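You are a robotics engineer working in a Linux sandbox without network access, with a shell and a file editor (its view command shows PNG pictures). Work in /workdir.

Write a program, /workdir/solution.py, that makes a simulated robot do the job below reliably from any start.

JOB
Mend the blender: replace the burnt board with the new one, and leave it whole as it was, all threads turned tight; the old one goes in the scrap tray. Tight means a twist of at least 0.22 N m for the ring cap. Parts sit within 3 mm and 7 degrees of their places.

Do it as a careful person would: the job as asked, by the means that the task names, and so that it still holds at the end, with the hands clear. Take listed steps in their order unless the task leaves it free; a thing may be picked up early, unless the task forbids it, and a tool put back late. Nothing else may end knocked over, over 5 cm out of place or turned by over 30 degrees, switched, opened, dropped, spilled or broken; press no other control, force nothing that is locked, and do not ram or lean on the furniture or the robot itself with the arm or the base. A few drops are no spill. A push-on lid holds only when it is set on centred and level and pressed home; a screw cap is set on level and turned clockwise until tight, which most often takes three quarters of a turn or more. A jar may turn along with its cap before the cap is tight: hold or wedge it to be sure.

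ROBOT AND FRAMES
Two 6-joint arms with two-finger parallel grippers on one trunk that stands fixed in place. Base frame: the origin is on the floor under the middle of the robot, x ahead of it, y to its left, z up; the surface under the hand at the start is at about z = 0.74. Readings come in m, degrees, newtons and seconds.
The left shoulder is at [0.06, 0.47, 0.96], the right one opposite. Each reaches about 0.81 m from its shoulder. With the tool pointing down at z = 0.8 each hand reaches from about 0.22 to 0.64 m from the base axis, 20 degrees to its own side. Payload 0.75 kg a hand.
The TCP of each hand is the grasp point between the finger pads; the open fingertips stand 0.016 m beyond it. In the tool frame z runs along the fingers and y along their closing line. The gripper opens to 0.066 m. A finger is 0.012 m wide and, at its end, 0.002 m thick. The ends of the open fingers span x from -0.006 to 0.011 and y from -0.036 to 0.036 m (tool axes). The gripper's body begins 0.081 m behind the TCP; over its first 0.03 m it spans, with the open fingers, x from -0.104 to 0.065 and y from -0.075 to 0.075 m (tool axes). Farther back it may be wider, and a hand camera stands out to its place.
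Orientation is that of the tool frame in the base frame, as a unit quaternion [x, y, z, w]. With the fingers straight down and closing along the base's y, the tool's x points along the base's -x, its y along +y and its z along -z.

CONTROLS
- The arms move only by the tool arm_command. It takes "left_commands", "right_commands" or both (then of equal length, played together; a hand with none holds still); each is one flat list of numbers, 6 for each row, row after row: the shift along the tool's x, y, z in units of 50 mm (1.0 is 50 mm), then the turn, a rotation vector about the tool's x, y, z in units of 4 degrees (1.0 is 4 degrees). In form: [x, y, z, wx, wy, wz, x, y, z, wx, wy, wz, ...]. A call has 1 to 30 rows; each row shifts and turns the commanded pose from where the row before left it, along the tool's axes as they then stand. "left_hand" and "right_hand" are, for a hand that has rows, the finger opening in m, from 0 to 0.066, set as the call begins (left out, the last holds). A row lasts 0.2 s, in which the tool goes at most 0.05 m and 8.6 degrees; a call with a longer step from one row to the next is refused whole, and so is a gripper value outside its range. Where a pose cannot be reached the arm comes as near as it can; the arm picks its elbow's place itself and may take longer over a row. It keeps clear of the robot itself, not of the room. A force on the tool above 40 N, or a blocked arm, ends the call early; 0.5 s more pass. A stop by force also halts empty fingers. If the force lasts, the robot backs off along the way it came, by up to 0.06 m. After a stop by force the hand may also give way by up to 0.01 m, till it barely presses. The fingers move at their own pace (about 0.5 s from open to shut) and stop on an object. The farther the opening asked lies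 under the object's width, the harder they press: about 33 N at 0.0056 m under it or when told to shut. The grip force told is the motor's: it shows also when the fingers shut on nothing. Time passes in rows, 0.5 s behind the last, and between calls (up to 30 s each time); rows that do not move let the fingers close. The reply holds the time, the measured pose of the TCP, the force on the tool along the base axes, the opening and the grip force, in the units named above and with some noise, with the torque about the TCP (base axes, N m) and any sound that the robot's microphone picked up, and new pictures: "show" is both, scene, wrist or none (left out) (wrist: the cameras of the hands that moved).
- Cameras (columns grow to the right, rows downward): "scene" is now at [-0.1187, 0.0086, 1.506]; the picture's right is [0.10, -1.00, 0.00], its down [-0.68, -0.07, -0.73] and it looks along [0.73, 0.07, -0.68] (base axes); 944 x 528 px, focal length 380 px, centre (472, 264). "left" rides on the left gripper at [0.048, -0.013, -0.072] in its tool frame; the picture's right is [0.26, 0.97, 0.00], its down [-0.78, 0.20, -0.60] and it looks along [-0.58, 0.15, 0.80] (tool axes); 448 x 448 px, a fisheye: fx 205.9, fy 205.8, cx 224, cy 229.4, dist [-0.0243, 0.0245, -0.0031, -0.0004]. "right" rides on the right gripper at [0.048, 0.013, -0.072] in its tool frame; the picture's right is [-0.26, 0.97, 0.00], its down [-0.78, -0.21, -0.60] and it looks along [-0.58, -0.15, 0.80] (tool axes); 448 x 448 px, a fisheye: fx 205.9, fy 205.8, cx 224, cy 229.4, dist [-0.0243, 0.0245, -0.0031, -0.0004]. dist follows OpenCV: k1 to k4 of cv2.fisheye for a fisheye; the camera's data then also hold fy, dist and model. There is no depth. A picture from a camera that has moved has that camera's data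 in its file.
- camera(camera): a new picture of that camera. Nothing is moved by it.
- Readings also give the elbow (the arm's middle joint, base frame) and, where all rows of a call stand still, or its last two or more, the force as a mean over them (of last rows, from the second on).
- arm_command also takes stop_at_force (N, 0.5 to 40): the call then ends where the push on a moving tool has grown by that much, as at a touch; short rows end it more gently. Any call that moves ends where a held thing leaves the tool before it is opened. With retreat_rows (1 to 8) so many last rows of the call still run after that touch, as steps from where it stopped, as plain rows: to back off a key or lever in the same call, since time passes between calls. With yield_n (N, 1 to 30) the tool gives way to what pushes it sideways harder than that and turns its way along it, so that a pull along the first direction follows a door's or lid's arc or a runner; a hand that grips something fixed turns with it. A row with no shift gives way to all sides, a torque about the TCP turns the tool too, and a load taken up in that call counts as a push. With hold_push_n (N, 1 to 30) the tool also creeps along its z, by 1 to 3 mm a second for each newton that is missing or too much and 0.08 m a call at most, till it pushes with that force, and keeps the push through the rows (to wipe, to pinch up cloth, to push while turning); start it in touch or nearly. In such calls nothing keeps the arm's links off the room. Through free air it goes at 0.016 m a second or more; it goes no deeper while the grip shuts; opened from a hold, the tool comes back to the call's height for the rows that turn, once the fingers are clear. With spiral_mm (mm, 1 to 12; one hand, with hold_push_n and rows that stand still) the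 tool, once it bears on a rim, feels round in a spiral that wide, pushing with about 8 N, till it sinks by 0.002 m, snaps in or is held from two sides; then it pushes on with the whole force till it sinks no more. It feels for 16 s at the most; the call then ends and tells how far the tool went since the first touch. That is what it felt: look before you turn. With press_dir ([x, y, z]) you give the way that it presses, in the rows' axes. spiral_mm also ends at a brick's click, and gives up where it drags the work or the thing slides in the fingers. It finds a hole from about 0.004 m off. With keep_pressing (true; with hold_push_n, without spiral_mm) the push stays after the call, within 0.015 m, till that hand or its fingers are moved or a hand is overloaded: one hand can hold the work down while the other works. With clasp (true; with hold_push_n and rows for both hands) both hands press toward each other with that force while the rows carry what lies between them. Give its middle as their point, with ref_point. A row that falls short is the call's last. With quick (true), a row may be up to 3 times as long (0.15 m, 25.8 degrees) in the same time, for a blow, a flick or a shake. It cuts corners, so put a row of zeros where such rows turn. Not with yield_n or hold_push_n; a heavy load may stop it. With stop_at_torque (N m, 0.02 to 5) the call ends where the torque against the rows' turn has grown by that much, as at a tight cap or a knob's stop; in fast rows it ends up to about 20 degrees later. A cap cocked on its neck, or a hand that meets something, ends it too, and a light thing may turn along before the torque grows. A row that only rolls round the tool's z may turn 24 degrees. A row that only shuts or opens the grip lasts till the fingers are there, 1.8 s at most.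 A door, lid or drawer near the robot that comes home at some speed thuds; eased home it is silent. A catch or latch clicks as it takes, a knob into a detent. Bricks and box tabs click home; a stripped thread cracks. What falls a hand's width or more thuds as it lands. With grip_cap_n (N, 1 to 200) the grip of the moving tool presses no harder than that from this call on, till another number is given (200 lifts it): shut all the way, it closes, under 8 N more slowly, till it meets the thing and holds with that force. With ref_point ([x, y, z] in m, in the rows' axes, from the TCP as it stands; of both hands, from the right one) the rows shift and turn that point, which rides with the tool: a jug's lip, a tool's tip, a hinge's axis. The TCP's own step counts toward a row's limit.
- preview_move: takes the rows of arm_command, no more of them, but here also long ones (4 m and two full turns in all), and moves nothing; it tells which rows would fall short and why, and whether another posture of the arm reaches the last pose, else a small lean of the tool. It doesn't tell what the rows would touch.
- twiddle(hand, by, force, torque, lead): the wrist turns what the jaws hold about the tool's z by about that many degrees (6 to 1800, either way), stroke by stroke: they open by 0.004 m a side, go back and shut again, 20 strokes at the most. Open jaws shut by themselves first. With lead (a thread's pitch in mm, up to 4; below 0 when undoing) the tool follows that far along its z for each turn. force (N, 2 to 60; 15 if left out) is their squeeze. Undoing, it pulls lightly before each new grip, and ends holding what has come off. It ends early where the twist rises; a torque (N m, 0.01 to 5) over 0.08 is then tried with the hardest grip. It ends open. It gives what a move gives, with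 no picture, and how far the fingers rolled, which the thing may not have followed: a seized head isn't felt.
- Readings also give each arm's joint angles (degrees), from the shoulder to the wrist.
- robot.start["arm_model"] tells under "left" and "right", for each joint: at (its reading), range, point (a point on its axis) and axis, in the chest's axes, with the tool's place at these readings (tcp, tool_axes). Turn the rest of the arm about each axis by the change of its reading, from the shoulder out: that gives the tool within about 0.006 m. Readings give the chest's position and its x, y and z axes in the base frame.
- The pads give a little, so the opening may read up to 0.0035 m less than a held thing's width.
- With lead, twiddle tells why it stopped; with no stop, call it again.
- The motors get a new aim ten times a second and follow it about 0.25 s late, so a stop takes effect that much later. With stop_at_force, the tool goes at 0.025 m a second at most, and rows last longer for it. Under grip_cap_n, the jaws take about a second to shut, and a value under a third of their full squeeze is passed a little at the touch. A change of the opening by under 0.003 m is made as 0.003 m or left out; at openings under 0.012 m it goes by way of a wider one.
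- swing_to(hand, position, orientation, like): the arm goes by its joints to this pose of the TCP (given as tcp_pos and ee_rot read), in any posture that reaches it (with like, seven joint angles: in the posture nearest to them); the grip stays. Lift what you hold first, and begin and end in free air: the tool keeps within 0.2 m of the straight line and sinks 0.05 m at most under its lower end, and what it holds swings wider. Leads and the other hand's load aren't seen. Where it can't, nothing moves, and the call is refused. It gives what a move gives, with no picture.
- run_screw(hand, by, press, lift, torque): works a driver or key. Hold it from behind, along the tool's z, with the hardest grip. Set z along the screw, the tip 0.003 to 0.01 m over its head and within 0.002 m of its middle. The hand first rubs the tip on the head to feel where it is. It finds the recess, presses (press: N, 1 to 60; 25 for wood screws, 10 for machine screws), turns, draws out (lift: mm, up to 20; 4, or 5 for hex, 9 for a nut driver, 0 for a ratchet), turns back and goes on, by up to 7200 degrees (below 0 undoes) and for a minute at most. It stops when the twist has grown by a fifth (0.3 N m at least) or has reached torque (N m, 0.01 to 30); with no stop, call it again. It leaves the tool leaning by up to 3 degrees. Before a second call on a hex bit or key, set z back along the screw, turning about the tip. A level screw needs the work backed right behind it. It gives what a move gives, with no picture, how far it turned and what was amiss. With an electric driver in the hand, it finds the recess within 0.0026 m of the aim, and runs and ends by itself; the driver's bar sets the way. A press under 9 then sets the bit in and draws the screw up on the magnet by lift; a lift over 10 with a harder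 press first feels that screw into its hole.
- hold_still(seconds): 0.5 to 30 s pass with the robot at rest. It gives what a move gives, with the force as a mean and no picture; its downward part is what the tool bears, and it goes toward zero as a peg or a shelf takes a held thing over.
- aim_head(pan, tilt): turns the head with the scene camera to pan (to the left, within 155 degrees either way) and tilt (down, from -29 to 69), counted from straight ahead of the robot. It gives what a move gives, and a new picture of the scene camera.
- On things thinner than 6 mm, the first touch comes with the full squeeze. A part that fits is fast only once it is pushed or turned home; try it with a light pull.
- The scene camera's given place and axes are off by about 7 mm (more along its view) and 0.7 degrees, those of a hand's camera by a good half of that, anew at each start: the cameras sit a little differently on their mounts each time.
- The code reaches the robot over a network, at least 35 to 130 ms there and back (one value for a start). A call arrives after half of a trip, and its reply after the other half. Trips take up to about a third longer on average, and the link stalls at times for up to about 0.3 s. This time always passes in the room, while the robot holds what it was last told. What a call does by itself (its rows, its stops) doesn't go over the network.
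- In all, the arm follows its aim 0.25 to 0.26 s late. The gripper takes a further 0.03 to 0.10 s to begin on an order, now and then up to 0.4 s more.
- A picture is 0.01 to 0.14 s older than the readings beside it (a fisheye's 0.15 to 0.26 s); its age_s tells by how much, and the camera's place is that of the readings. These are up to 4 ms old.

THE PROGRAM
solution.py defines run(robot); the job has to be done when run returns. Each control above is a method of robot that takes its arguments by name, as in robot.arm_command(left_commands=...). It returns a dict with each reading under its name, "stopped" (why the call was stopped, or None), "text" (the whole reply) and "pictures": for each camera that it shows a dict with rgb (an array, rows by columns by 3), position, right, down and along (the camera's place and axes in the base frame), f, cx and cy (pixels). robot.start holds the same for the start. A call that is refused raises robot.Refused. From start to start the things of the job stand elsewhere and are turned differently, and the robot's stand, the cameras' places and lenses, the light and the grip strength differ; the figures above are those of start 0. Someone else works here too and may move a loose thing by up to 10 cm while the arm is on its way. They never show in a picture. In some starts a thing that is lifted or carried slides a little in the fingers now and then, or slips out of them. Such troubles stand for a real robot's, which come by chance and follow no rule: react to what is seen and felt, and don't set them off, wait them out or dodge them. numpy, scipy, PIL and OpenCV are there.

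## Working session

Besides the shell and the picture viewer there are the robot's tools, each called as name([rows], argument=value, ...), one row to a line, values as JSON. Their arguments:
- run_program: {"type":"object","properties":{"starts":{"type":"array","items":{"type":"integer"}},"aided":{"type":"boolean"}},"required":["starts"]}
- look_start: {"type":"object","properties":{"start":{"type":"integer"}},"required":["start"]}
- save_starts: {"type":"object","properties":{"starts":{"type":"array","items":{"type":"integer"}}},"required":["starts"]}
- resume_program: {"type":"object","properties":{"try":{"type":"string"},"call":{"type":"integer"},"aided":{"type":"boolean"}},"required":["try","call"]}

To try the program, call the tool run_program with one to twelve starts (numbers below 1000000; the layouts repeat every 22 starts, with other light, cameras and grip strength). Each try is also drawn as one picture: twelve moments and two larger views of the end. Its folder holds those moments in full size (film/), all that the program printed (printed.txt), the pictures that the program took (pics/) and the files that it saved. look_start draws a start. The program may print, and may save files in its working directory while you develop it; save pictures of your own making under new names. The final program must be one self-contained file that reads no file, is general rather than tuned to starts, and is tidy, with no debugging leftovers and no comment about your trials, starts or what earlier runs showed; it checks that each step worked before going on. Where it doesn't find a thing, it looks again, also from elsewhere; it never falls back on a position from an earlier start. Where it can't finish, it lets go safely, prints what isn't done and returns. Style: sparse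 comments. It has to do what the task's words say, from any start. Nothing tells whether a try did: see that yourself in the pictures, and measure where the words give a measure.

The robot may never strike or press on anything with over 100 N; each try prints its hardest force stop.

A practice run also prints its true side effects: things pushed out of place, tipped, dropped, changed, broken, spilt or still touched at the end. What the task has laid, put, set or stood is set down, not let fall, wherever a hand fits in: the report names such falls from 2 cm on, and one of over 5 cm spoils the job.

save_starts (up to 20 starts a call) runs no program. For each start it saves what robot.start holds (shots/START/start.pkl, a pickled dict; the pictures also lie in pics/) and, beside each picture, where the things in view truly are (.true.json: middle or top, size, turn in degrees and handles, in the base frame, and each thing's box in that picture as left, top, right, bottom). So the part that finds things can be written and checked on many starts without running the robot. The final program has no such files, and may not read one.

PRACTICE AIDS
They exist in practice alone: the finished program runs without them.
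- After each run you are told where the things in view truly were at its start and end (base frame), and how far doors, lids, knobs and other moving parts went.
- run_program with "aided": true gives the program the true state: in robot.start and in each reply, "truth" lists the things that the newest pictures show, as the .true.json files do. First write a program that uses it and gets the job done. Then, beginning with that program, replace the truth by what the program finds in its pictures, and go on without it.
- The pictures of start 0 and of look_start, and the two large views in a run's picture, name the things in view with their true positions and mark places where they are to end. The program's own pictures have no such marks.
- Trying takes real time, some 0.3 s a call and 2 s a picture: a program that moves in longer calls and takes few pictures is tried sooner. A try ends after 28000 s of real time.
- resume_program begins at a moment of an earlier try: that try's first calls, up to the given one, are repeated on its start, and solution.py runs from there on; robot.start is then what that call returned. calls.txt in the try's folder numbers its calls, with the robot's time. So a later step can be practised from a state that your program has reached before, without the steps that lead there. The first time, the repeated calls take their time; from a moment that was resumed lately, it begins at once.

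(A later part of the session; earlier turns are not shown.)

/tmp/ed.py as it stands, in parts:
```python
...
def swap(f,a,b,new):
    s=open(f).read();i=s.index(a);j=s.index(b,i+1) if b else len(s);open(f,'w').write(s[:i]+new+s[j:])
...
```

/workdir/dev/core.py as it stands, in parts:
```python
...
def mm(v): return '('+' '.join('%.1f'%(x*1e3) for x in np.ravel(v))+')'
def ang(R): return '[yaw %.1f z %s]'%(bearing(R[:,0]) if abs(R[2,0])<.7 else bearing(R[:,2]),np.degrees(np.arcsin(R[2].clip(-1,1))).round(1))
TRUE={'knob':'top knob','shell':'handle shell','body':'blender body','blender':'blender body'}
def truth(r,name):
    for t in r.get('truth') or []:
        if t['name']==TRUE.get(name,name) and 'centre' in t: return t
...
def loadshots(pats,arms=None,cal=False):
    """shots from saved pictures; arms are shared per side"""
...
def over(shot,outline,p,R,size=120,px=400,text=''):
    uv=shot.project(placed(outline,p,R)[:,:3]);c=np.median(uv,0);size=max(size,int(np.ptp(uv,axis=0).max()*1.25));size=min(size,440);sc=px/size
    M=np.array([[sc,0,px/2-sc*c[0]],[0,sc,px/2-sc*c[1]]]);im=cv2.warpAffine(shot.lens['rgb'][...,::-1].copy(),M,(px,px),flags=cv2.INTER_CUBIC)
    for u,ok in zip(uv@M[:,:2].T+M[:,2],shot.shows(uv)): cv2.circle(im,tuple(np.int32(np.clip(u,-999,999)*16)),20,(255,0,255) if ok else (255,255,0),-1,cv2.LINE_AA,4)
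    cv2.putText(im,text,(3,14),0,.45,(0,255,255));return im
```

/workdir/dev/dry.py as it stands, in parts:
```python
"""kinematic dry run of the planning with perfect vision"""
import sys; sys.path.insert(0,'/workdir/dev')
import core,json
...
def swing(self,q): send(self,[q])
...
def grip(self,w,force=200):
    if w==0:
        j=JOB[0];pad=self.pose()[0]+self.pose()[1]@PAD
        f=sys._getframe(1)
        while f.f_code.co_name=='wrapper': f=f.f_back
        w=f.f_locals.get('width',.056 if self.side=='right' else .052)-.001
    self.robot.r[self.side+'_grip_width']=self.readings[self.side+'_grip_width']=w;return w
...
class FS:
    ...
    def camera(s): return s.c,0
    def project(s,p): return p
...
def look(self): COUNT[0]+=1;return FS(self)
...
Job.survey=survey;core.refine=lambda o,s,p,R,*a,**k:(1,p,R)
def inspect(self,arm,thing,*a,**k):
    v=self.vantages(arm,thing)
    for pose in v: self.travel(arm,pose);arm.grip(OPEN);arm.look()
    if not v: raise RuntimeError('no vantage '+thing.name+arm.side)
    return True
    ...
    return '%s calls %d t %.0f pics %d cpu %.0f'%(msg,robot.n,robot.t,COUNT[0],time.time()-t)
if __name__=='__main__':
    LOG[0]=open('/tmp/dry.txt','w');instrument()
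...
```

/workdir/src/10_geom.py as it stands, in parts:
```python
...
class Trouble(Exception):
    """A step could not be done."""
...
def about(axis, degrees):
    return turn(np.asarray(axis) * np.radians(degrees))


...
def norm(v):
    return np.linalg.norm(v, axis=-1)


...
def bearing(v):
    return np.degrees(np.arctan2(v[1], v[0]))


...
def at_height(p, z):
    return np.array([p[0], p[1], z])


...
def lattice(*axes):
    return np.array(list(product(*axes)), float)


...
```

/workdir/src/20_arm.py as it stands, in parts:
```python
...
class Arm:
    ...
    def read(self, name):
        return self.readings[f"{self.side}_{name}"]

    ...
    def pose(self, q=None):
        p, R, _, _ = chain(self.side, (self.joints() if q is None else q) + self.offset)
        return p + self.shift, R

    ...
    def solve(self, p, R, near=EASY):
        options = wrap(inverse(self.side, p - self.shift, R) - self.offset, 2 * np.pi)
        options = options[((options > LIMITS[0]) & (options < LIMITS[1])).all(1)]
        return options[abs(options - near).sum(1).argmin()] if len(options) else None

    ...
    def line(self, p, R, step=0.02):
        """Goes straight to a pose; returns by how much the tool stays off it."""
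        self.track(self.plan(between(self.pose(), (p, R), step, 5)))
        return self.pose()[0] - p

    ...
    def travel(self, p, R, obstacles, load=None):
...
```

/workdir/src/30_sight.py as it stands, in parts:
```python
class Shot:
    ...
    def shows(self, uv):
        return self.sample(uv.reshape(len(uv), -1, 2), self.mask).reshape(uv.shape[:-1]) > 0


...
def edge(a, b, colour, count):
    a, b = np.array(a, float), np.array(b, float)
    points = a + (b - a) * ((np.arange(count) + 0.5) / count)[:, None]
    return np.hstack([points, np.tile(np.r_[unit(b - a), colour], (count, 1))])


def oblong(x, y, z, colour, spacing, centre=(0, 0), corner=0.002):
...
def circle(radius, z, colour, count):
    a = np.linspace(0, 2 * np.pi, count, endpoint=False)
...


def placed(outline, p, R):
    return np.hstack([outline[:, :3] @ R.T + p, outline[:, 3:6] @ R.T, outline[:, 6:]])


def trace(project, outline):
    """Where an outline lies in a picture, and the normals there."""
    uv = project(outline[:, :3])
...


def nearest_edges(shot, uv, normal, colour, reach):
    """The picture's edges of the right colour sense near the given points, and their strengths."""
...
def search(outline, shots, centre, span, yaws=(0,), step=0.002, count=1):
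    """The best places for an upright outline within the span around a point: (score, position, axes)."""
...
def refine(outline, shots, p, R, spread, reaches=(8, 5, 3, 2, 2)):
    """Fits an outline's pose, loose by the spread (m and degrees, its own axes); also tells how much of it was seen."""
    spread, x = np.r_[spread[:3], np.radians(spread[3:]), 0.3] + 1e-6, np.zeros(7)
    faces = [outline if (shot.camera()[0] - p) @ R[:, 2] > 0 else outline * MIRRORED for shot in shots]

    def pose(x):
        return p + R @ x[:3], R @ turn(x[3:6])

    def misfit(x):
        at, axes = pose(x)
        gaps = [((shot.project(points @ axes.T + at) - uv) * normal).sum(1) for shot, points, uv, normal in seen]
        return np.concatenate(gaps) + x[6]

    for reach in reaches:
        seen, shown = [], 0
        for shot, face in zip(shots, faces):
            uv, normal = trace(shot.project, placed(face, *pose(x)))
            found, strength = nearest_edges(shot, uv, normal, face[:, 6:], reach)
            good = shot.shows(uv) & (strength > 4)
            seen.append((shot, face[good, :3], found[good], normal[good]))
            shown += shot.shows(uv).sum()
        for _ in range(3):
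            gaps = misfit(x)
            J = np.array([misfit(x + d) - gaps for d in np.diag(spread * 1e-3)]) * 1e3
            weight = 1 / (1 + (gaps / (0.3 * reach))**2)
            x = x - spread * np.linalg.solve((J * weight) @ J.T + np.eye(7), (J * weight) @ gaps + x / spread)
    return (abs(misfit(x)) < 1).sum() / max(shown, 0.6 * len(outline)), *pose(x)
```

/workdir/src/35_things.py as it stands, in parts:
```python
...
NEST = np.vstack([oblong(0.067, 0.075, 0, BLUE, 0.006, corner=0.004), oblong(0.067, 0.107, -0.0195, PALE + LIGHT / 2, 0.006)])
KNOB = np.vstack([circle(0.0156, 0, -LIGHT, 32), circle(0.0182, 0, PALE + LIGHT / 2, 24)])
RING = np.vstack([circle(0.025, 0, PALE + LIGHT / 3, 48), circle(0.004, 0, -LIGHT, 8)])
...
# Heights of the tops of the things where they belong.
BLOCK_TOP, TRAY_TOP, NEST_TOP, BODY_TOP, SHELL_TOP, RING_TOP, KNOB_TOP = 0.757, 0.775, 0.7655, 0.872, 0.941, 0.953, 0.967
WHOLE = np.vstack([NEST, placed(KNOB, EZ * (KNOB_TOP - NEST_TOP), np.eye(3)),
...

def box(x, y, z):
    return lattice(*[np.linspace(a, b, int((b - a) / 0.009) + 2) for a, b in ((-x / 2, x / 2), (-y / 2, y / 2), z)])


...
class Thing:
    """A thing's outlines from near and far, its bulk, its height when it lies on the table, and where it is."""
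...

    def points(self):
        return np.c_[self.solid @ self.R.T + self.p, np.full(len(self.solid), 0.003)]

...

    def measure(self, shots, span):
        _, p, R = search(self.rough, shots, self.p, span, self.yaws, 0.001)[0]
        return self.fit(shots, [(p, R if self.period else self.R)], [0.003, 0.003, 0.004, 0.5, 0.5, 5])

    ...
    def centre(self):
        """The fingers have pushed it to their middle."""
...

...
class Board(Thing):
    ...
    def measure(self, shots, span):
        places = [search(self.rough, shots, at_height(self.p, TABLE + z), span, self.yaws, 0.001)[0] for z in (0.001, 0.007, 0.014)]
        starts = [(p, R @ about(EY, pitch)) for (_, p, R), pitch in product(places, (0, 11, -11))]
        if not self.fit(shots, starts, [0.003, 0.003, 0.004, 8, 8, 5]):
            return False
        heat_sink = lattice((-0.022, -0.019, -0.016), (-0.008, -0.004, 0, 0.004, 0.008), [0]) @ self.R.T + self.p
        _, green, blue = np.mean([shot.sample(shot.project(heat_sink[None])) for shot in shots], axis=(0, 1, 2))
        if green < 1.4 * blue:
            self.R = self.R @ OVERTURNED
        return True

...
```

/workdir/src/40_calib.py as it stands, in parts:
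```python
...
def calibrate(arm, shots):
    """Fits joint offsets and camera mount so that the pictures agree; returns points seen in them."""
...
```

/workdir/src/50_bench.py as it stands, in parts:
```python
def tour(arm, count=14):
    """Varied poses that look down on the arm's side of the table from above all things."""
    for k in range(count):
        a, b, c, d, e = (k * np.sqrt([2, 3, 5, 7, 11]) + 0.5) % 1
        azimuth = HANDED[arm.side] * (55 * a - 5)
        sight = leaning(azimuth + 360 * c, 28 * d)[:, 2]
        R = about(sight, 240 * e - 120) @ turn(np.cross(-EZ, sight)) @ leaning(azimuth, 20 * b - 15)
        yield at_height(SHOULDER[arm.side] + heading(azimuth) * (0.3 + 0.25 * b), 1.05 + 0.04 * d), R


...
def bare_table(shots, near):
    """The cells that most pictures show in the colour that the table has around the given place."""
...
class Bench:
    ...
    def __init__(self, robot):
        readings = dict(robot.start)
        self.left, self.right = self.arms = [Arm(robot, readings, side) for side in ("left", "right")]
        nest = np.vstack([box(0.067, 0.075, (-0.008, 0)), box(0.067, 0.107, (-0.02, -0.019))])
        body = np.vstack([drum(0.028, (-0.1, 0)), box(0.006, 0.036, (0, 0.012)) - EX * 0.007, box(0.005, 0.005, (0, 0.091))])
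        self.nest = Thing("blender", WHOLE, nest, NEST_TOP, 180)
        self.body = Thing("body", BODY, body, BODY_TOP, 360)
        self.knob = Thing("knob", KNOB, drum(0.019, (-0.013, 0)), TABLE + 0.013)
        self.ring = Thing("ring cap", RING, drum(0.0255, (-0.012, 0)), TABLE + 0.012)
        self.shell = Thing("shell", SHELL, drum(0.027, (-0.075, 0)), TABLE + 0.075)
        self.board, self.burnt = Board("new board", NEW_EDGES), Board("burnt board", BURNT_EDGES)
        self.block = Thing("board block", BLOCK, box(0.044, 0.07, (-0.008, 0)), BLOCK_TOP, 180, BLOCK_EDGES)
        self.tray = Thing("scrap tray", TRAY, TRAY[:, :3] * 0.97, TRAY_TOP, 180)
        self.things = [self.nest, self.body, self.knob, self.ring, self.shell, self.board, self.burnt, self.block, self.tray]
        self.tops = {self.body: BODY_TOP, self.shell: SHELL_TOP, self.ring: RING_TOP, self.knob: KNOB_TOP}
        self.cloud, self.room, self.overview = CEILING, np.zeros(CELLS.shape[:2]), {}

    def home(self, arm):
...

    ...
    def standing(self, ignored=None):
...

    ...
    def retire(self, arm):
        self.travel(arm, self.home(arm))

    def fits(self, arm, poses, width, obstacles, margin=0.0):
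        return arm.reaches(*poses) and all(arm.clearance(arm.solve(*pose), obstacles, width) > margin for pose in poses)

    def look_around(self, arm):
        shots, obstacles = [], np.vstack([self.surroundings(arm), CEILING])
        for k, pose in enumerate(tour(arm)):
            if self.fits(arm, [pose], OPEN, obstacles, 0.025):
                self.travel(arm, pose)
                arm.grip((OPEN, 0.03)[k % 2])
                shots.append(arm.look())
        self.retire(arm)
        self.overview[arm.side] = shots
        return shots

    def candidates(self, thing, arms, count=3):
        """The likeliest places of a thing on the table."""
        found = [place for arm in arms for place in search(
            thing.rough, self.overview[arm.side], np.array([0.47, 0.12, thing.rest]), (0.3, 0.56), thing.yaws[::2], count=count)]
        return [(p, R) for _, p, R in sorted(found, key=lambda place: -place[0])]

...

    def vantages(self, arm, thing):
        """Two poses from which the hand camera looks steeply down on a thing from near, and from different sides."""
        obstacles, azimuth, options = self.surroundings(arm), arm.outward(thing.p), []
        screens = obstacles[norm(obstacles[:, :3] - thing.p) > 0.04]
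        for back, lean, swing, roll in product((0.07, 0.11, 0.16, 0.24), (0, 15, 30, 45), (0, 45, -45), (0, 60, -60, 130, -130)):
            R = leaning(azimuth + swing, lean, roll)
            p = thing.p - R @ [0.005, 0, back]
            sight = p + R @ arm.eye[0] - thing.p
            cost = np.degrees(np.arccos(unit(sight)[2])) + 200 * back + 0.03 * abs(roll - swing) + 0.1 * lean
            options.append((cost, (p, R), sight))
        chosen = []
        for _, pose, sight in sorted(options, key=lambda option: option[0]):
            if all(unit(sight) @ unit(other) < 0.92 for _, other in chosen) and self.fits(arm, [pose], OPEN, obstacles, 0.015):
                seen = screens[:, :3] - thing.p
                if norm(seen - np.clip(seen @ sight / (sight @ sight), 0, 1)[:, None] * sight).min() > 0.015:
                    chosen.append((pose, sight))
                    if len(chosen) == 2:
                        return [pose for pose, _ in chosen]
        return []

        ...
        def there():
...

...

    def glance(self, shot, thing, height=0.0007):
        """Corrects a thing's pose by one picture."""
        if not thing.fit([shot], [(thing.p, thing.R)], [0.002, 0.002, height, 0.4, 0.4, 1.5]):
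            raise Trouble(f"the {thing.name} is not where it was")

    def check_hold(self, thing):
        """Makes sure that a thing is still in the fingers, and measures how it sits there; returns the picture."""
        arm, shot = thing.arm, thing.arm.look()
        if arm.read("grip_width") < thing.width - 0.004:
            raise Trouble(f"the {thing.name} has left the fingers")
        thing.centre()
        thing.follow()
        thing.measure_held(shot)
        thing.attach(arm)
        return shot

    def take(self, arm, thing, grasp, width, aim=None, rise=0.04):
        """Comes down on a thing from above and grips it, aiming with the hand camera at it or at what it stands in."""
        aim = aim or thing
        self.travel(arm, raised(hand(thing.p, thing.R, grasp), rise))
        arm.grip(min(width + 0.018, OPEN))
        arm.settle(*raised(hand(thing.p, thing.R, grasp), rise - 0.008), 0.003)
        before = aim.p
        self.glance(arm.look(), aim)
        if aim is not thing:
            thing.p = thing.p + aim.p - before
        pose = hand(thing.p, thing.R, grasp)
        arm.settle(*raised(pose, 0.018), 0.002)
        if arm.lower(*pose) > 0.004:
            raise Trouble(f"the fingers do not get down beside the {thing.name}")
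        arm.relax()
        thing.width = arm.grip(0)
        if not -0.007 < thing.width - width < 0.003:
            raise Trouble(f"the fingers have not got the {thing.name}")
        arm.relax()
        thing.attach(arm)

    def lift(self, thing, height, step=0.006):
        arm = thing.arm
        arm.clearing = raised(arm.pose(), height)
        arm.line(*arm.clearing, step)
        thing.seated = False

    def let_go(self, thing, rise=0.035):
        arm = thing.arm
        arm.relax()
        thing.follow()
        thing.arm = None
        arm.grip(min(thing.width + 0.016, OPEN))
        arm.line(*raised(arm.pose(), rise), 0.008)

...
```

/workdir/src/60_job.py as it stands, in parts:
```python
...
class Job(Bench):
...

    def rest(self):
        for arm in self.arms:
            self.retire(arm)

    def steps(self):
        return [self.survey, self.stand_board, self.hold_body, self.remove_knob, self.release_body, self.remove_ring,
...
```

View /tmp/a.png

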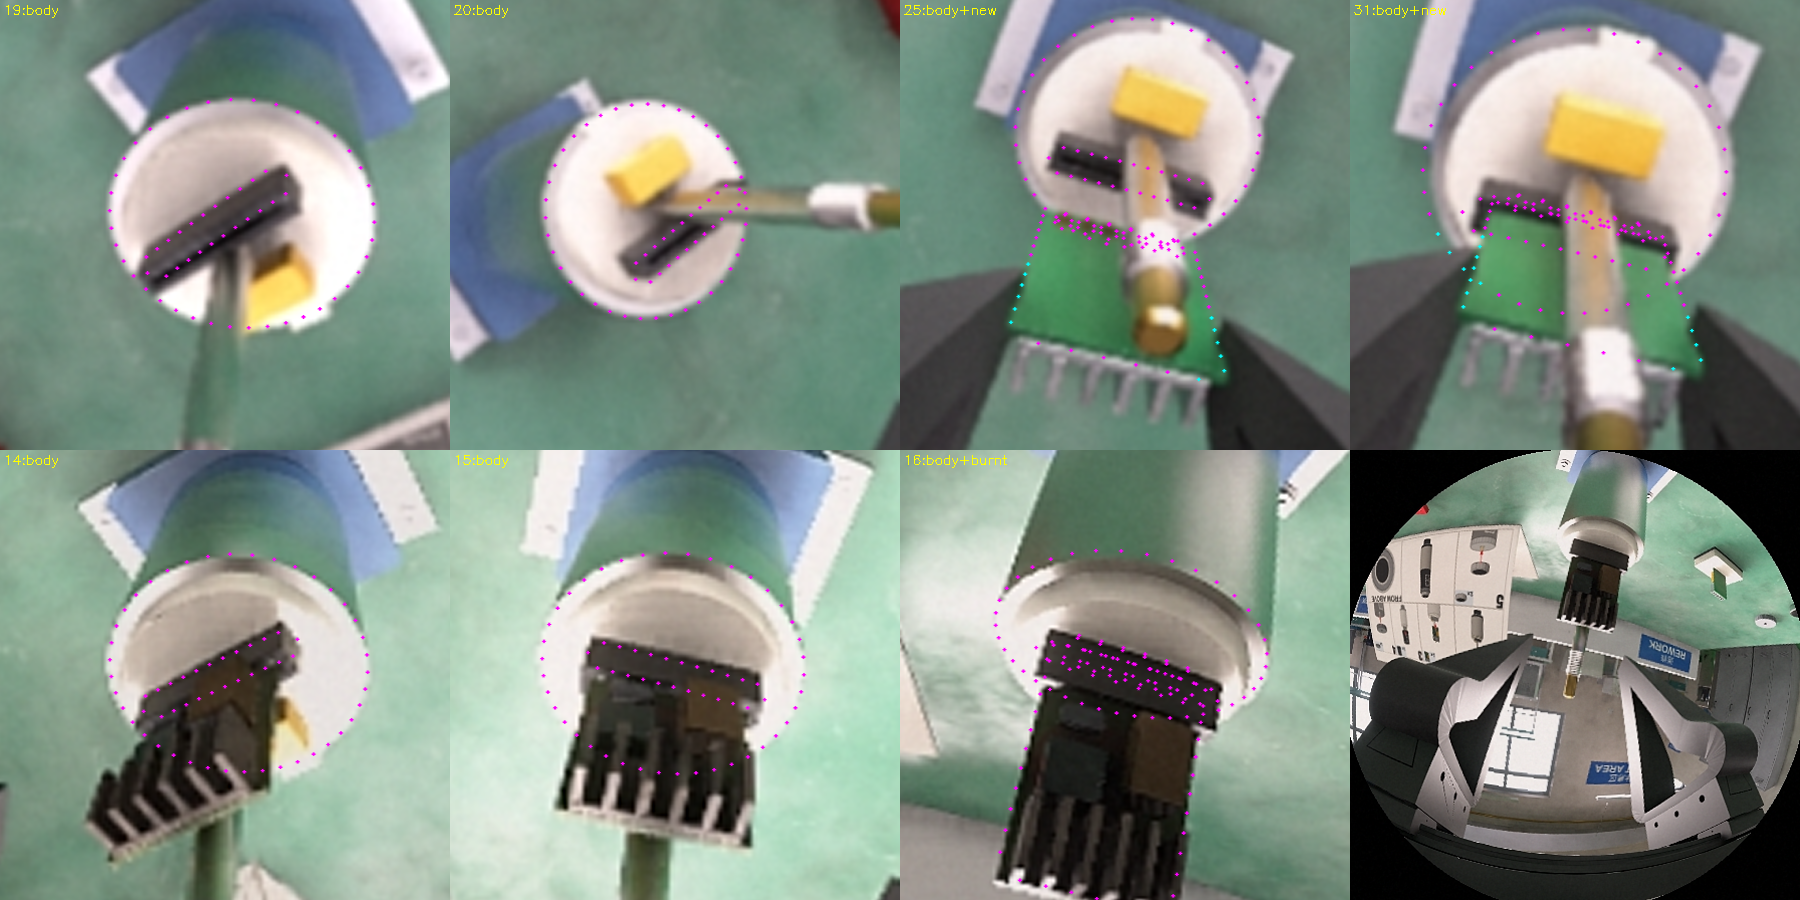

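```bash
cd /workdir && cat > dev/fit_body.py <<'E'
import sys;sys.path.insert(0,'/workdir/dev')
from core import *
def sil(c,size,colour,eye,n=None):
    corners=c+lattice(*[(-s/2,s/2) for s in size])
    k=ConvexHull((corners-eye)[:,:2]/(eye-corners)[:,2:]).vertices
    return k
def build(d,eye,topo=None):
    rows=[];T=[]
    for i,(c,size,col) in enumerate([((d[0],0,d[3]/2),(d[1],d[2],d[3]),-LIGHT),((d[4],d[5],d[8]/2),(d[6],d[7],d[8]),GOLD*1.0)]):
        corners=np.array(c)+lattice(*[(-s/2,s/2) for s in size])
        k=topo[i] if topo else ConvexHull((corners-eye)[:,:2]/(eye-corners)[:,2:]).vertices;T.append(k)
        for a,b in zip(k,np.roll(k,-1)): rows.append(edge(corners[a],corners[b],col,[4,12,3][{1:0,2:1,4:2}.get(abs(a-b),2)]))
    rows.append(circle(d[9],d[10],PALE+LIGHT/2,60))
    return np.vstack(rows),T
if __name__=='__main__':
    shots=loadshots(['runs/054_start0/p%03d_*'%n for n in(19,20,25,26,27,28,29,30)],cal=True)
    extra=loadshots(['runs/054_start0/p%03d_*'%n for n in(6,7)],cal=True)
    for s in shots: print(s.name[-28:],[(t['centre'],t['yaw'],t['tilt']) for t in s.truth if t['name']=='blender body' and 'centre' in t])
    d=np.array([-.0068,.006,.036,.012, .011,0,.008,.018,.008, .028,-.006]);x=np.r_[d,.4218,.068,.8722,3.]
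    per=np.zeros((len(shots),2))
    for reach in (5,3,2,2,1.5):
        seen=[]
        for s in shots:
            R=about(EZ,x[14]);eye=(s.camera()[0]-x[11:14])@R;o,T=build(x,eye)
            uv,n=trace(s.project,placed(o,x[11:14],R));f,st=nearest_edges(s,uv,n,o[:,6:],reach);seen.append((s,eye,T,f,n,(st>10)&s.shows(uv)))
        def res(v):
            R=about(EZ,v[14]);out=[]
            for i,(s,eye,T,f,n,g) in enumerate(seen): out.append(((s.project(build(v,eye,T)[0][:,:3]@R.T+v[11:14])+v[15+2*i:17+2*i]-f)*n).sum(1)[g])
            return np.r_[np.concatenate(out),v[15:]/1.0,(v[:11]-d)/.004]
        r=least_squares(res,np.r_[x,per.ravel()],loss='cauchy',f_scale=.3*reach,x_scale=np.r_[[.001]*14,1,[1]*per.size]);x=r.x[:15];per=r.x[15:].reshape(-1,2)
        print(reach,mm(x[:14]),x[14].round(1),(abs(r.fun)<1).mean().round(2))
    print(per.round(1).tolist())
    R=about(EZ,x[14]);ims=[over(s,build(x,(s.camera()[0]-x[11:14])@R)[0],x[11:14],R,size=80,px=450) for s in shots[:4]]
    cv2.imwrite('/tmp/a.png',np.hstack(ims))
E
python dev/fit_body.py
```

```text
0/p019_left_inspect-body.pkl [([0.42, 0.07, 0.854], -87.0, 0)]
0/p020_left_inspect-body.pkl [([0.42, 0.07, 0.854], -87.0, 0)]
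/p025_left_checkhold-new.pkl [([0.42, 0.07, 0.854], -87.0, 0)]
/p026_left_checkhold-new.pkl [([0.42, 0.07, 0.854], -87.0, 0)]
/p027_left_checkhold-new.pkl [([0.42, 0.07, 0.854], -87.0, 0)]
/p028_left_checkhold-new.pkl [([0.42, 0.07, 0.854], -87.0, 0)]
/p029_left_checkhold-new.pkl [([0.42, 0.07, 0.854], -87.0, 0)]
/p030_left_checkhold-new.pkl [([0.42, 0.07, 0.854], -87.0, 0)]
5 (-6.0 6.6 35.1 10.9 10.7 0.2 8.1 17.7 11.0 28.5 -7.1 421.5 67.8 871.5) 2.2 0.89
3 (-5.9 6.5 34.9 11.1 10.6 0.1 8.0 17.5 11.1 28.4 -7.0 421.8 68.0 872.5) 2.4 0.94
2 (-5.9 6.5 34.8 11.2 10.5 0.1 7.9 17.5 11.2 28.4 -6.9 421.8 68.0 872.6) 2.5 0.96
2 (-5.9 6.5 34.8 11.2 10.5 0.1 7.9 17.5 11.2 28.4 -7.0 421.8 68.0 872.7) 2.5 0.96
1.5 (-5.9 6.5 34.8 11.3 10.5 0.0 7.9 17.5 11.3 28.4 -6.9 421.8 68.0 872.7) 2.5 0.96
[[0.1, 0.2], [0.2, -0.1], [0.4, 0.1], [-0.2, -0.0], [0.0, 0.0], [-0.1, -0.2], [-0.1, -0.0], [0.3, -0.2]]
```

View /tmp/a.png

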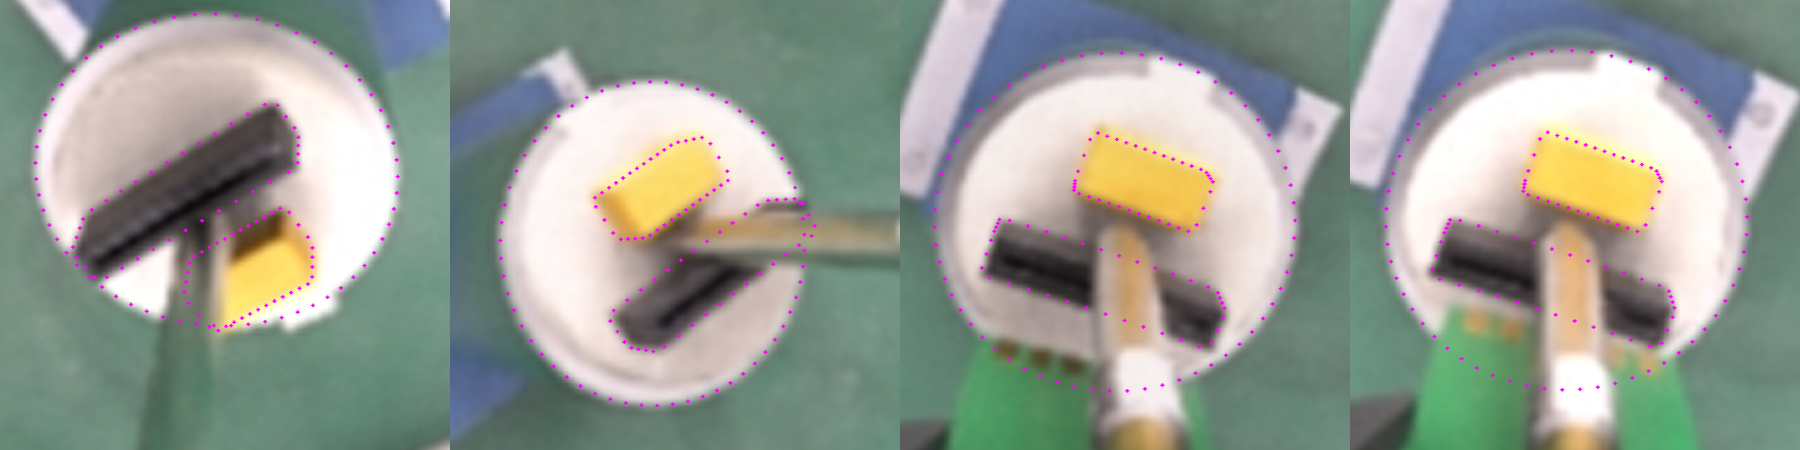

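```bash
cd /workdir && ls runs/054_start0 | grep "^p0" | cut -c2-4,10-40 | tr '\n' ' '; cat > /tmp/v.py <<'E'
import sys;sys.path.insert(0,'/workdir/dev')
from core import *
ims=[]
for n in (4,33,34,35,36,37,38,39):
    s=loadshots('runs/054_start0/p%03d_*.pkl'%n,cal=True)[0];p,R,g=s.things['shell']
    if g is not None: tp,tR=s.arm.pose(s.q);R=tR@g[1].T;p=tp+tR@PAD-R@g[0]
    ims.append(over(s,np.vstack([SHELL[::4],circle(.028,-.075,LIGHT,12)]),p,R,size=100,px=450,text=str(n)))
cv2.imwrite('/tmp/a.png',np.vstack([np.hstack(ims[:4]),np.hstack(ims[4:])]))
E
python /tmp/v.py
```

```text
000_inspect-ring.pkl 001_inspect-ring.pkl 002_take-ring.pkl 003_pulloff-ring.pkl 004_pulloff-ring.pkl 005_checkhold-ring.pkl 006_take-shell.pkl 007_checkhold-shell.pkl 008_inspect-body.pkl 009_inspect-body.pkl 010_take-burnt.pkl 011_checkhold-burnt.pkl 012t_inspect-scrap.pkl 013t_inspect-scrap.pkl 014t_inspect-burnt.pkl 015t_inspect-burnt.pkl 016t_take-burnt.pkl 017t_checkhold-burnt.pkl 018t_scrapburnt.pkl 019_inspect-body.pkl 020_inspect-body.pkl 021_inspect-board.pkl 022_inspect-board.pkl 023_take-new.pkl 024_checkhold-new.pkl 025_checkhold-new.pkl 026_checkhold-new.pkl 027_checkhold-new.pkl 028_checkhold-new.pkl 029_checkhold-new.pkl 030_checkhold-new.pkl 031_checkhold-new.pkl 032_fitboard.pkl 033_inspect-shell.pkl 034_inspect-shell.pkl 035_take-shell.pkl 036_checkhold-shell.pkl 037_checkhold-shell.pkl 038_fitshell.pkl 039_inspect-ring.pkl 040_inspect-ring.pkl 041_take-ring.pkl 042_checkhold-ring.pkl 043_fitring.pkl 044_inspect-knob.pkl 045_inspect-knob.pkl 046_take-knob.pkl 047_develop.pkl 
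```

View /tmp/a.png

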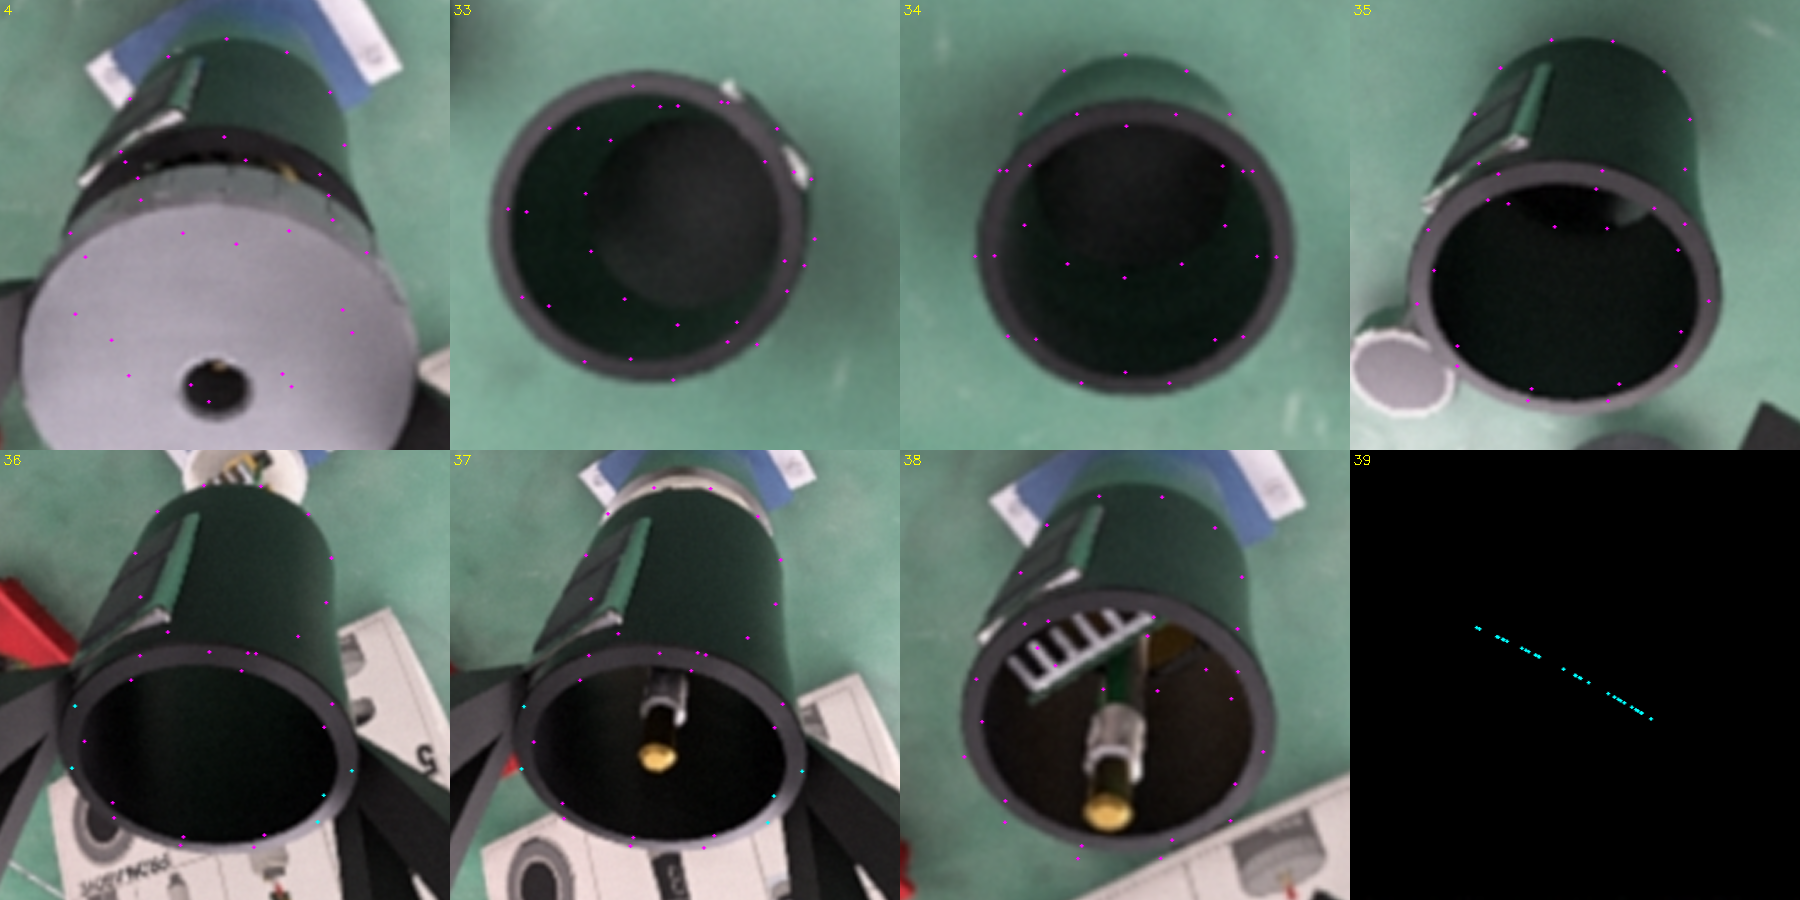

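```bash
cd /workdir && cat > dev/fit_round.py <<'E'
import sys;sys.path.insert(0,'/workdir/dev')
from core import *
K={'knob':('knob',[(0.0156,-LIGHT),(0.0182,PALE+LIGHT/2)]),'ring':('ring cap',[(0.025,PALE+LIGHT/3),(0.004,-LIGHT)]),'shell':('shell',[(0.0245,PALE+LIGHT/3),(0.0213,-LIGHT)])}
for key,(name,cs) in K.items():
  for run in sys.argv[1:]:
    fs=sorted(glob.glob('runs/%s/p*'%run));groups=[]
    for i,f in enumerate(fs[:-2]):
        if 'inspect-'+key in f and 'inspect-'+key in fs[i+1] and 'take-'+key in fs[i+2]: groups.append(fs[i:i+3])
    for g in groups:
        shots=[loadshots(f,cal=True)[0] for f in g];p=shots[2].things[name][0];t=truth(dict(truth=shots[2].truth),name)
        x=np.r_[p,[c[0] for c in cs]]
        mk=lambda v:np.vstack([circle(r,0,c[1],60) for r,c in zip(v[3:],cs)])
        for reach in(3,2,2):
            seen=[]
            for s in shots:
                o=mk(x);uv,n=trace(s.project,placed(o,x[:3],np.eye(3)));f,st=nearest_edges(s,uv,n,o[:,6:],reach);seen.append((s,f,n,(st>5)&s.shows(uv)))
            res=lambda v:np.concatenate([((s.project(mk(v)[:,:3]+v[:3])-f)*n).sum(1)[g] for s,f,n,g in seen])
            r=least_squares(res,x,loss='cauchy',f_scale=.3*reach,x_scale=.001);x=r.x
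        if t and norm(x[:2]-t['centre'][:2])<.02: print(key,run,'radii',(x[3:]*1e3).round(2),'dz %.1f'%((x[2]-t['foot_top_z'][1])*1e3),'z',t['foot_top_z'][1],(abs(r.fun)<1).mean().round(2))
E
python dev/fit_round.py 052_start{0,4,6,9} 053_start9 054_start0 $(ls runs | grep "^04[1-9]\|^05[01]")
```

```text
knob 052_start0 radii [15.43 18.08] dz -0.5 z 0.967 0.92
knob 052_start4 radii [15.53 18.02] dz -0.1 z 0.967 0.83
knob 052_start6 radii [15.47 17.92] dz -0.3 z 0.967 0.87
knob 052_start9 radii [15.4  17.89] dz 0.8 z 0.967 0.95
knob 053_start9 radii [15.44 17.91] dz 0.4 z 0.967 0.95
knob 041_start0 radii [15.45 18.  ] dz -0.1 z 0.967 0.94
knob 041_start6 radii [15.41 17.82] dz 0.2 z 0.967 0.91
knob 044_start0 radii [15.48 18.02] dz 0.3 z 0.967 0.96
knob 044_start4 radii [15.52 17.91] dz -0.0 z 0.967 0.88
knob 044_start6 radii [15.47 17.89] dz -0.0 z 0.967 0.93
knob 044_start9 radii [15.46 18.  ] dz -0.6 z 0.967 0.86
knob 051_start6 radii [15.35 17.74] dz 0.8 z 0.967 0.94
ring 052_start0 radii [26.26  4.81] dz -1.9 z 0.953 0.88
ring 052_start6 radii [25.72  4.83] dz -0.9 z 0.953 0.88
ring 053_start9 radii [25.48  4.75] dz 1.3 z 0.953 0.9
ring 054_start0 radii [25.84  4.72] dz -0.5 z 0.953 0.87
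ring 054_start0 radii [26.02  4.16] dz -0.2 z 0.752 0.98
shell 054_start0 radii [25.05 22.13] dz 0.3 z 0.815 0.92
```

```bash
cd /workdir && python - <<'E'
import sys;sys.path.insert(0,'dev');from ed import *
# ---- sight
sub(S,'''def placed(outline''','''def silhouette(centre, size, colour, eye):
    """The edges that bound a box as seen from a point above it."""
    corners = centre + lattice(*[(-s / 2, s / 2) for s in size])
    corners = corners[ConvexHull((corners - eye)[:, :2] / (eye - corners)[:, 2:]).vertices]
    return np.vstack([edge(a, b, colour, int(norm(b - a) / 0.003)) for a, b in zip(corners, np.roll(corners, -1, 0))])


def placed(outline''')
sub(S,'''    faces = [outline if (shot.camera()[0] - p) @ R[:, 2] > 0 else outline * MIRRORED for shot in shots]
''','''    eyes = [(shot.camera()[0] - p) @ R for shot in shots]
    faces = [outline(eye) if callable(outline) else outline if eye[2] > 0 else outline * MIRRORED for eye in eyes]
''')
sub(S,"0.6 * len(outline))","0.6 * len(faces[0]))")
# ---- things
swap(T,"KNOB = np.vstack","SEAM = ",'''KNOB = np.vstack([circle(0.01545, 0, -LIGHT, 32), circle(0.018, 0, PALE + LIGHT / 2, 24)])
RING = np.vstack([circle(0.0257, 0, PALE + LIGHT / 3, 48), circle(0.0046, 0, -LIGHT, 8)])
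SHELL = np.vstack([circle(0.02505, 0, PALE + LIGHT / 3, 40), circle(0.0221, 0, -LIGHT, 32)])
BODY_RIM = circle(0.0284, -0.007, PALE + LIGHT / 2, 40)
FITTINGS = [([-0.006, 0, 0.0056], (0.0065, 0.0348, 0.0113), -LIGHT), ([0.0105, 0, 0.0056], (0.008, 0.0175, 0.0113), GOLD)]
BODY = np.vstack([BODY_RIM] + [oblong(x, y, z / 2, colour, 0.003, centre[:2], 0.001) for centre, (x, y, z), colour in FITTINGS])
''')
sub(T,"0.7655, 0.872,","0.7655, 0.873,")
sub(T,'''def box(x, y, z):''','''def open_body(eye):
    return np.vstack([BODY_RIM] + [silhouette(*fitting, eye) for fitting in FITTINGS])


def box(x, y, z):''')
sub(T,'''    def points(self):''','''    def gripped(self):
        return self.arm.read("grip_width") > self.width - 0.004

    def points(self):''')
# ---- calib
sub(C,"def tour(arm, count=14):","def tour(arm, number):")
sub(C,"    for k in range(count):","    for k in range(14 * number, 14 * number + 14):")
# ---- bench
sub(B,'Thing("body", BODY, body, BODY_TOP, 360)','Thing("open body", open_body, body, BODY_TOP, 360, BODY)')
sub(B,"box(0.006, 0.036, (0, 0.012)) - EX * 0.007, box(0.005, 0.005, (0, 0.091))","box(0.006, 0.036, (0, 0.011)) - EX * 0.006, box(0.005, 0.005, (0, 0.09))")
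sub(B,"        self.cloud, self.room, self.overview = CEILING, np.zeros(CELLS.shape[:2]), {}\n","""        self.cloud, self.room = CEILING, np.zeros(CELLS.shape[:2])
        self.tours, self.close_ups = {"left": [], "right": []}, []
""")
sub(B,"enumerate(tour(arm))","enumerate(tour(arm, len(self.tours[arm.side])))")
sub(B,"        self.overview[arm.side] = shots\n","        self.tours[arm.side].append(shots)\n")
swap(B,"    def candidates(","    def vantages(",'''    def candidates(self, thing, *views):
        """The likeliest places of a thing on the table, other than those of other things."""
        found = [place for shots in views if shots for place in search(
            thing.rough, shots, np.array([0.47, 0.12, thing.rest]), (0.3, 0.56), thing.yaws[::2], count=4)]
        places, taken = [], [other.p for other in self.standing(thing) if other is not self.tray]
        for _, p, R in sorted(found, key=lambda place: -place[0]):
            if all(norm(p - other) > 0.02 for other in taken):
                taken.append(p)
                places.append((p, R if thing.period else thing.R))
        return places

    def survey(self):
        """Calibrates both arms, puts them in one frame, and finds the things and the free table."""
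        clouds, bare = [], False
        for arm in self.arms:
            arm.swing(arm.solve(*self.home(arm)))
        for arm in self.arms:
            shots = self.look_around(arm)
            cloud = calibrate(arm, shots)
            p, R = self.candidates(self.nest, shots)[0]
            for _ in range(2):
                support, p, R = refine(WHOLE, shots, p, about(EZ, bearing(R[:, 0])), [0.005, 0.005, 0.005, 0.3, 0.3, 8], (5, 3, 2, 2))
            if support < 0.3:
                raise Trouble("the blender is not to be seen")
            if arm is self.left:
                self.nest.p, self.nest.R = at_height(p, NEST_TOP), about(EZ, bearing(R[:, 0]))
            arm.shift += self.nest.p - p
            clouds.append(cloud + self.nest.p - p)
            bare = bare | bare_table(shots, self.nest.p)
        self.room = cv2.distanceTransform(np.pad(np.uint8(bare), 1), cv2.DIST_L2, 5)[1:-1, 1:-1] * CELL
        for part, top in self.tops.items():
            part.p, part.R, part.seated = at_height(self.nest.p, top), self.nest.R, True
        self.burnt.seated = True
        for thing, side in ((self.block, "left"), (self.tray, "right")):
            thing.p, thing.R = self.candidates(thing, self.tours[side][-1])[0]
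        cloud = np.vstack(clouds)
        cloud = cloud[(cloud[:, 2] > TABLE + 0.025) & (cloud[:, 0] > 0.25)]
        known = np.vstack([thing.points()[:, :3] for thing in self.standing()])
        cloud = cloud[(KDTree(known).query(cloud)[0] > 0.03) & (KDTree(cloud).query(cloud, 5)[0][:, -1] < 0.025)]
        self.cloud = np.c_[cloud, np.full(len(cloud), 0.015)]

''')
swap(B,"    def inspect(","    def glance(",'''    def inspect(self, arm, thing):
        """Measures a thing's pose from near; tells whether it is there."""
        self.close_ups = []
        for pose in self.vantages(arm, thing):
            self.travel(arm, pose)
            if not self.close_ups:
                arm.grip(OPEN)
            self.close_ups.append(arm.look())
        return bool(self.close_ups) and thing.measure(self.close_ups)

    def nearer(self, thing):
        return min(self.arms, key=lambda arm: norm(thing.p - SHOULDER[arm.side]) - 0.05 * (arm is self.left))

    def whereabouts(self, thing):
        """Places to look for a thing: where it was, what was seen from there, and what is seen on looking around."""
        if thing.p is not None:
            yield thing.p, thing.R
            yield from self.candidates(thing, self.close_ups)[:2]
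        if thing.p is None or len(self.tours["left"]) == 1 and not thing.width:
            yield from self.candidates(thing, *[tours[-1] for tours in self.tours.values()])[:4]
        self.rest()
        yield from self.candidates(thing, *[self.look_around(arm) for arm in self.arms])[:4]

    def find(self, thing, arm=None):
        """Finds a thing and measures its pose, if possible with the given arm's camera."""
        last = thing.p, thing.R
        for thing.p, thing.R in self.whereabouts(thing):
            viewer = arm if arm and self.vantages(arm, thing) else self.nearer(thing)
            self.retire(self.left if viewer is self.right else self.right)
            if self.inspect(viewer, thing):
                return
        thing.p, thing.R = last
        raise Trouble(f"the {thing.name} is not to be found")

''')
sub(B,'''    def fits(self''','''    def rest(self):
        for arm in self.arms:
            self.retire(arm)

    def fits(self''')
sub(B,'''        self.travel(arm, self.home(arm))
''','''        if norm(arm.pose()[0] - self.home(arm)[0]) > 0.025:
            self.travel(arm, self.home(arm))
''')
sub(B,'''        if arm.read("grip_width") < thing.width - 0.004:
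''','''        if not thing.gripped():
''')
sub(B,'''        if not -0.007 < thing.width - width < 0.003:
''','''        if not -0.007 < thing.width - width < 0.003:
            thing.seated &= thing.width > 0.005
''')
swap(B,"    def lift(","    def let_go(",'''    def lift(self, thing, way, step=0.006):
        arm = thing.arm
        arm.clearing = arm.pose()[0] + way, arm.pose()[1]
        arm.line(*arm.clearing, step)
        if not thing.gripped():
            raise Trouble(f"the {thing.name} has left the fingers")
        thing.seated = False

''')
sub(T,'''    def measure(self, shots, span):
        _, p, R = search(self.rough, shots, self.p, span, self''','''    def measure(self, shots):
        _, p, R = search(self.rough, shots, self.p, 0.02, self''')
sub(T,"    def measure(self, shots, span):\n","    def measure(self, shots):\n")
sub(T,"TABLE + z), span,","TABLE + z), 0.02,")
E
grep -n "overview" src/*.py dev/core.py dev/dry.py
```

```text
src/50_bench.py:47:        self.cloud, self.room, self.overview = CEILING, np.zeros(CELLS.shape[:2]), {}
src/50_bench.py:83:        self.overview[arm.side] = shots
src/50_bench.py:89:            thing.rough, self.overview[arm.side], np.array([0.47, 0.12, thing.rest]), (0.3, 0.56), thing.yaws[::2], count=count)]
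src/50_bench.py:101:                support, p, R = refine(WHOLE, self.overview[arm.side], p, about(EZ, bearing(R[:, 0])),
src/50_bench.py:109:            bare = bare | bare_table(self.overview[arm.side], self.nest.p)
dev/core.py:69:    keep=job.overview;job.overview={}
dev/core.py:73:    job.overview=keep;r['pictures']=picsTraceback (most recent call last):
  File "<stdin>", line 35, in <module>
  File "/workdir/dev/ed.py", line 2, in sub
    s=open(f).read(); assert s.count(a)>=1,(f,a); open(f,'w').write(s.replace(a,b) if n==0 else s.replace(a,b,n))
                             ^^^^^^^^^^^^^
AssertionError: ('src/40_calib.py', 'def tour(arm, count=14):')
```

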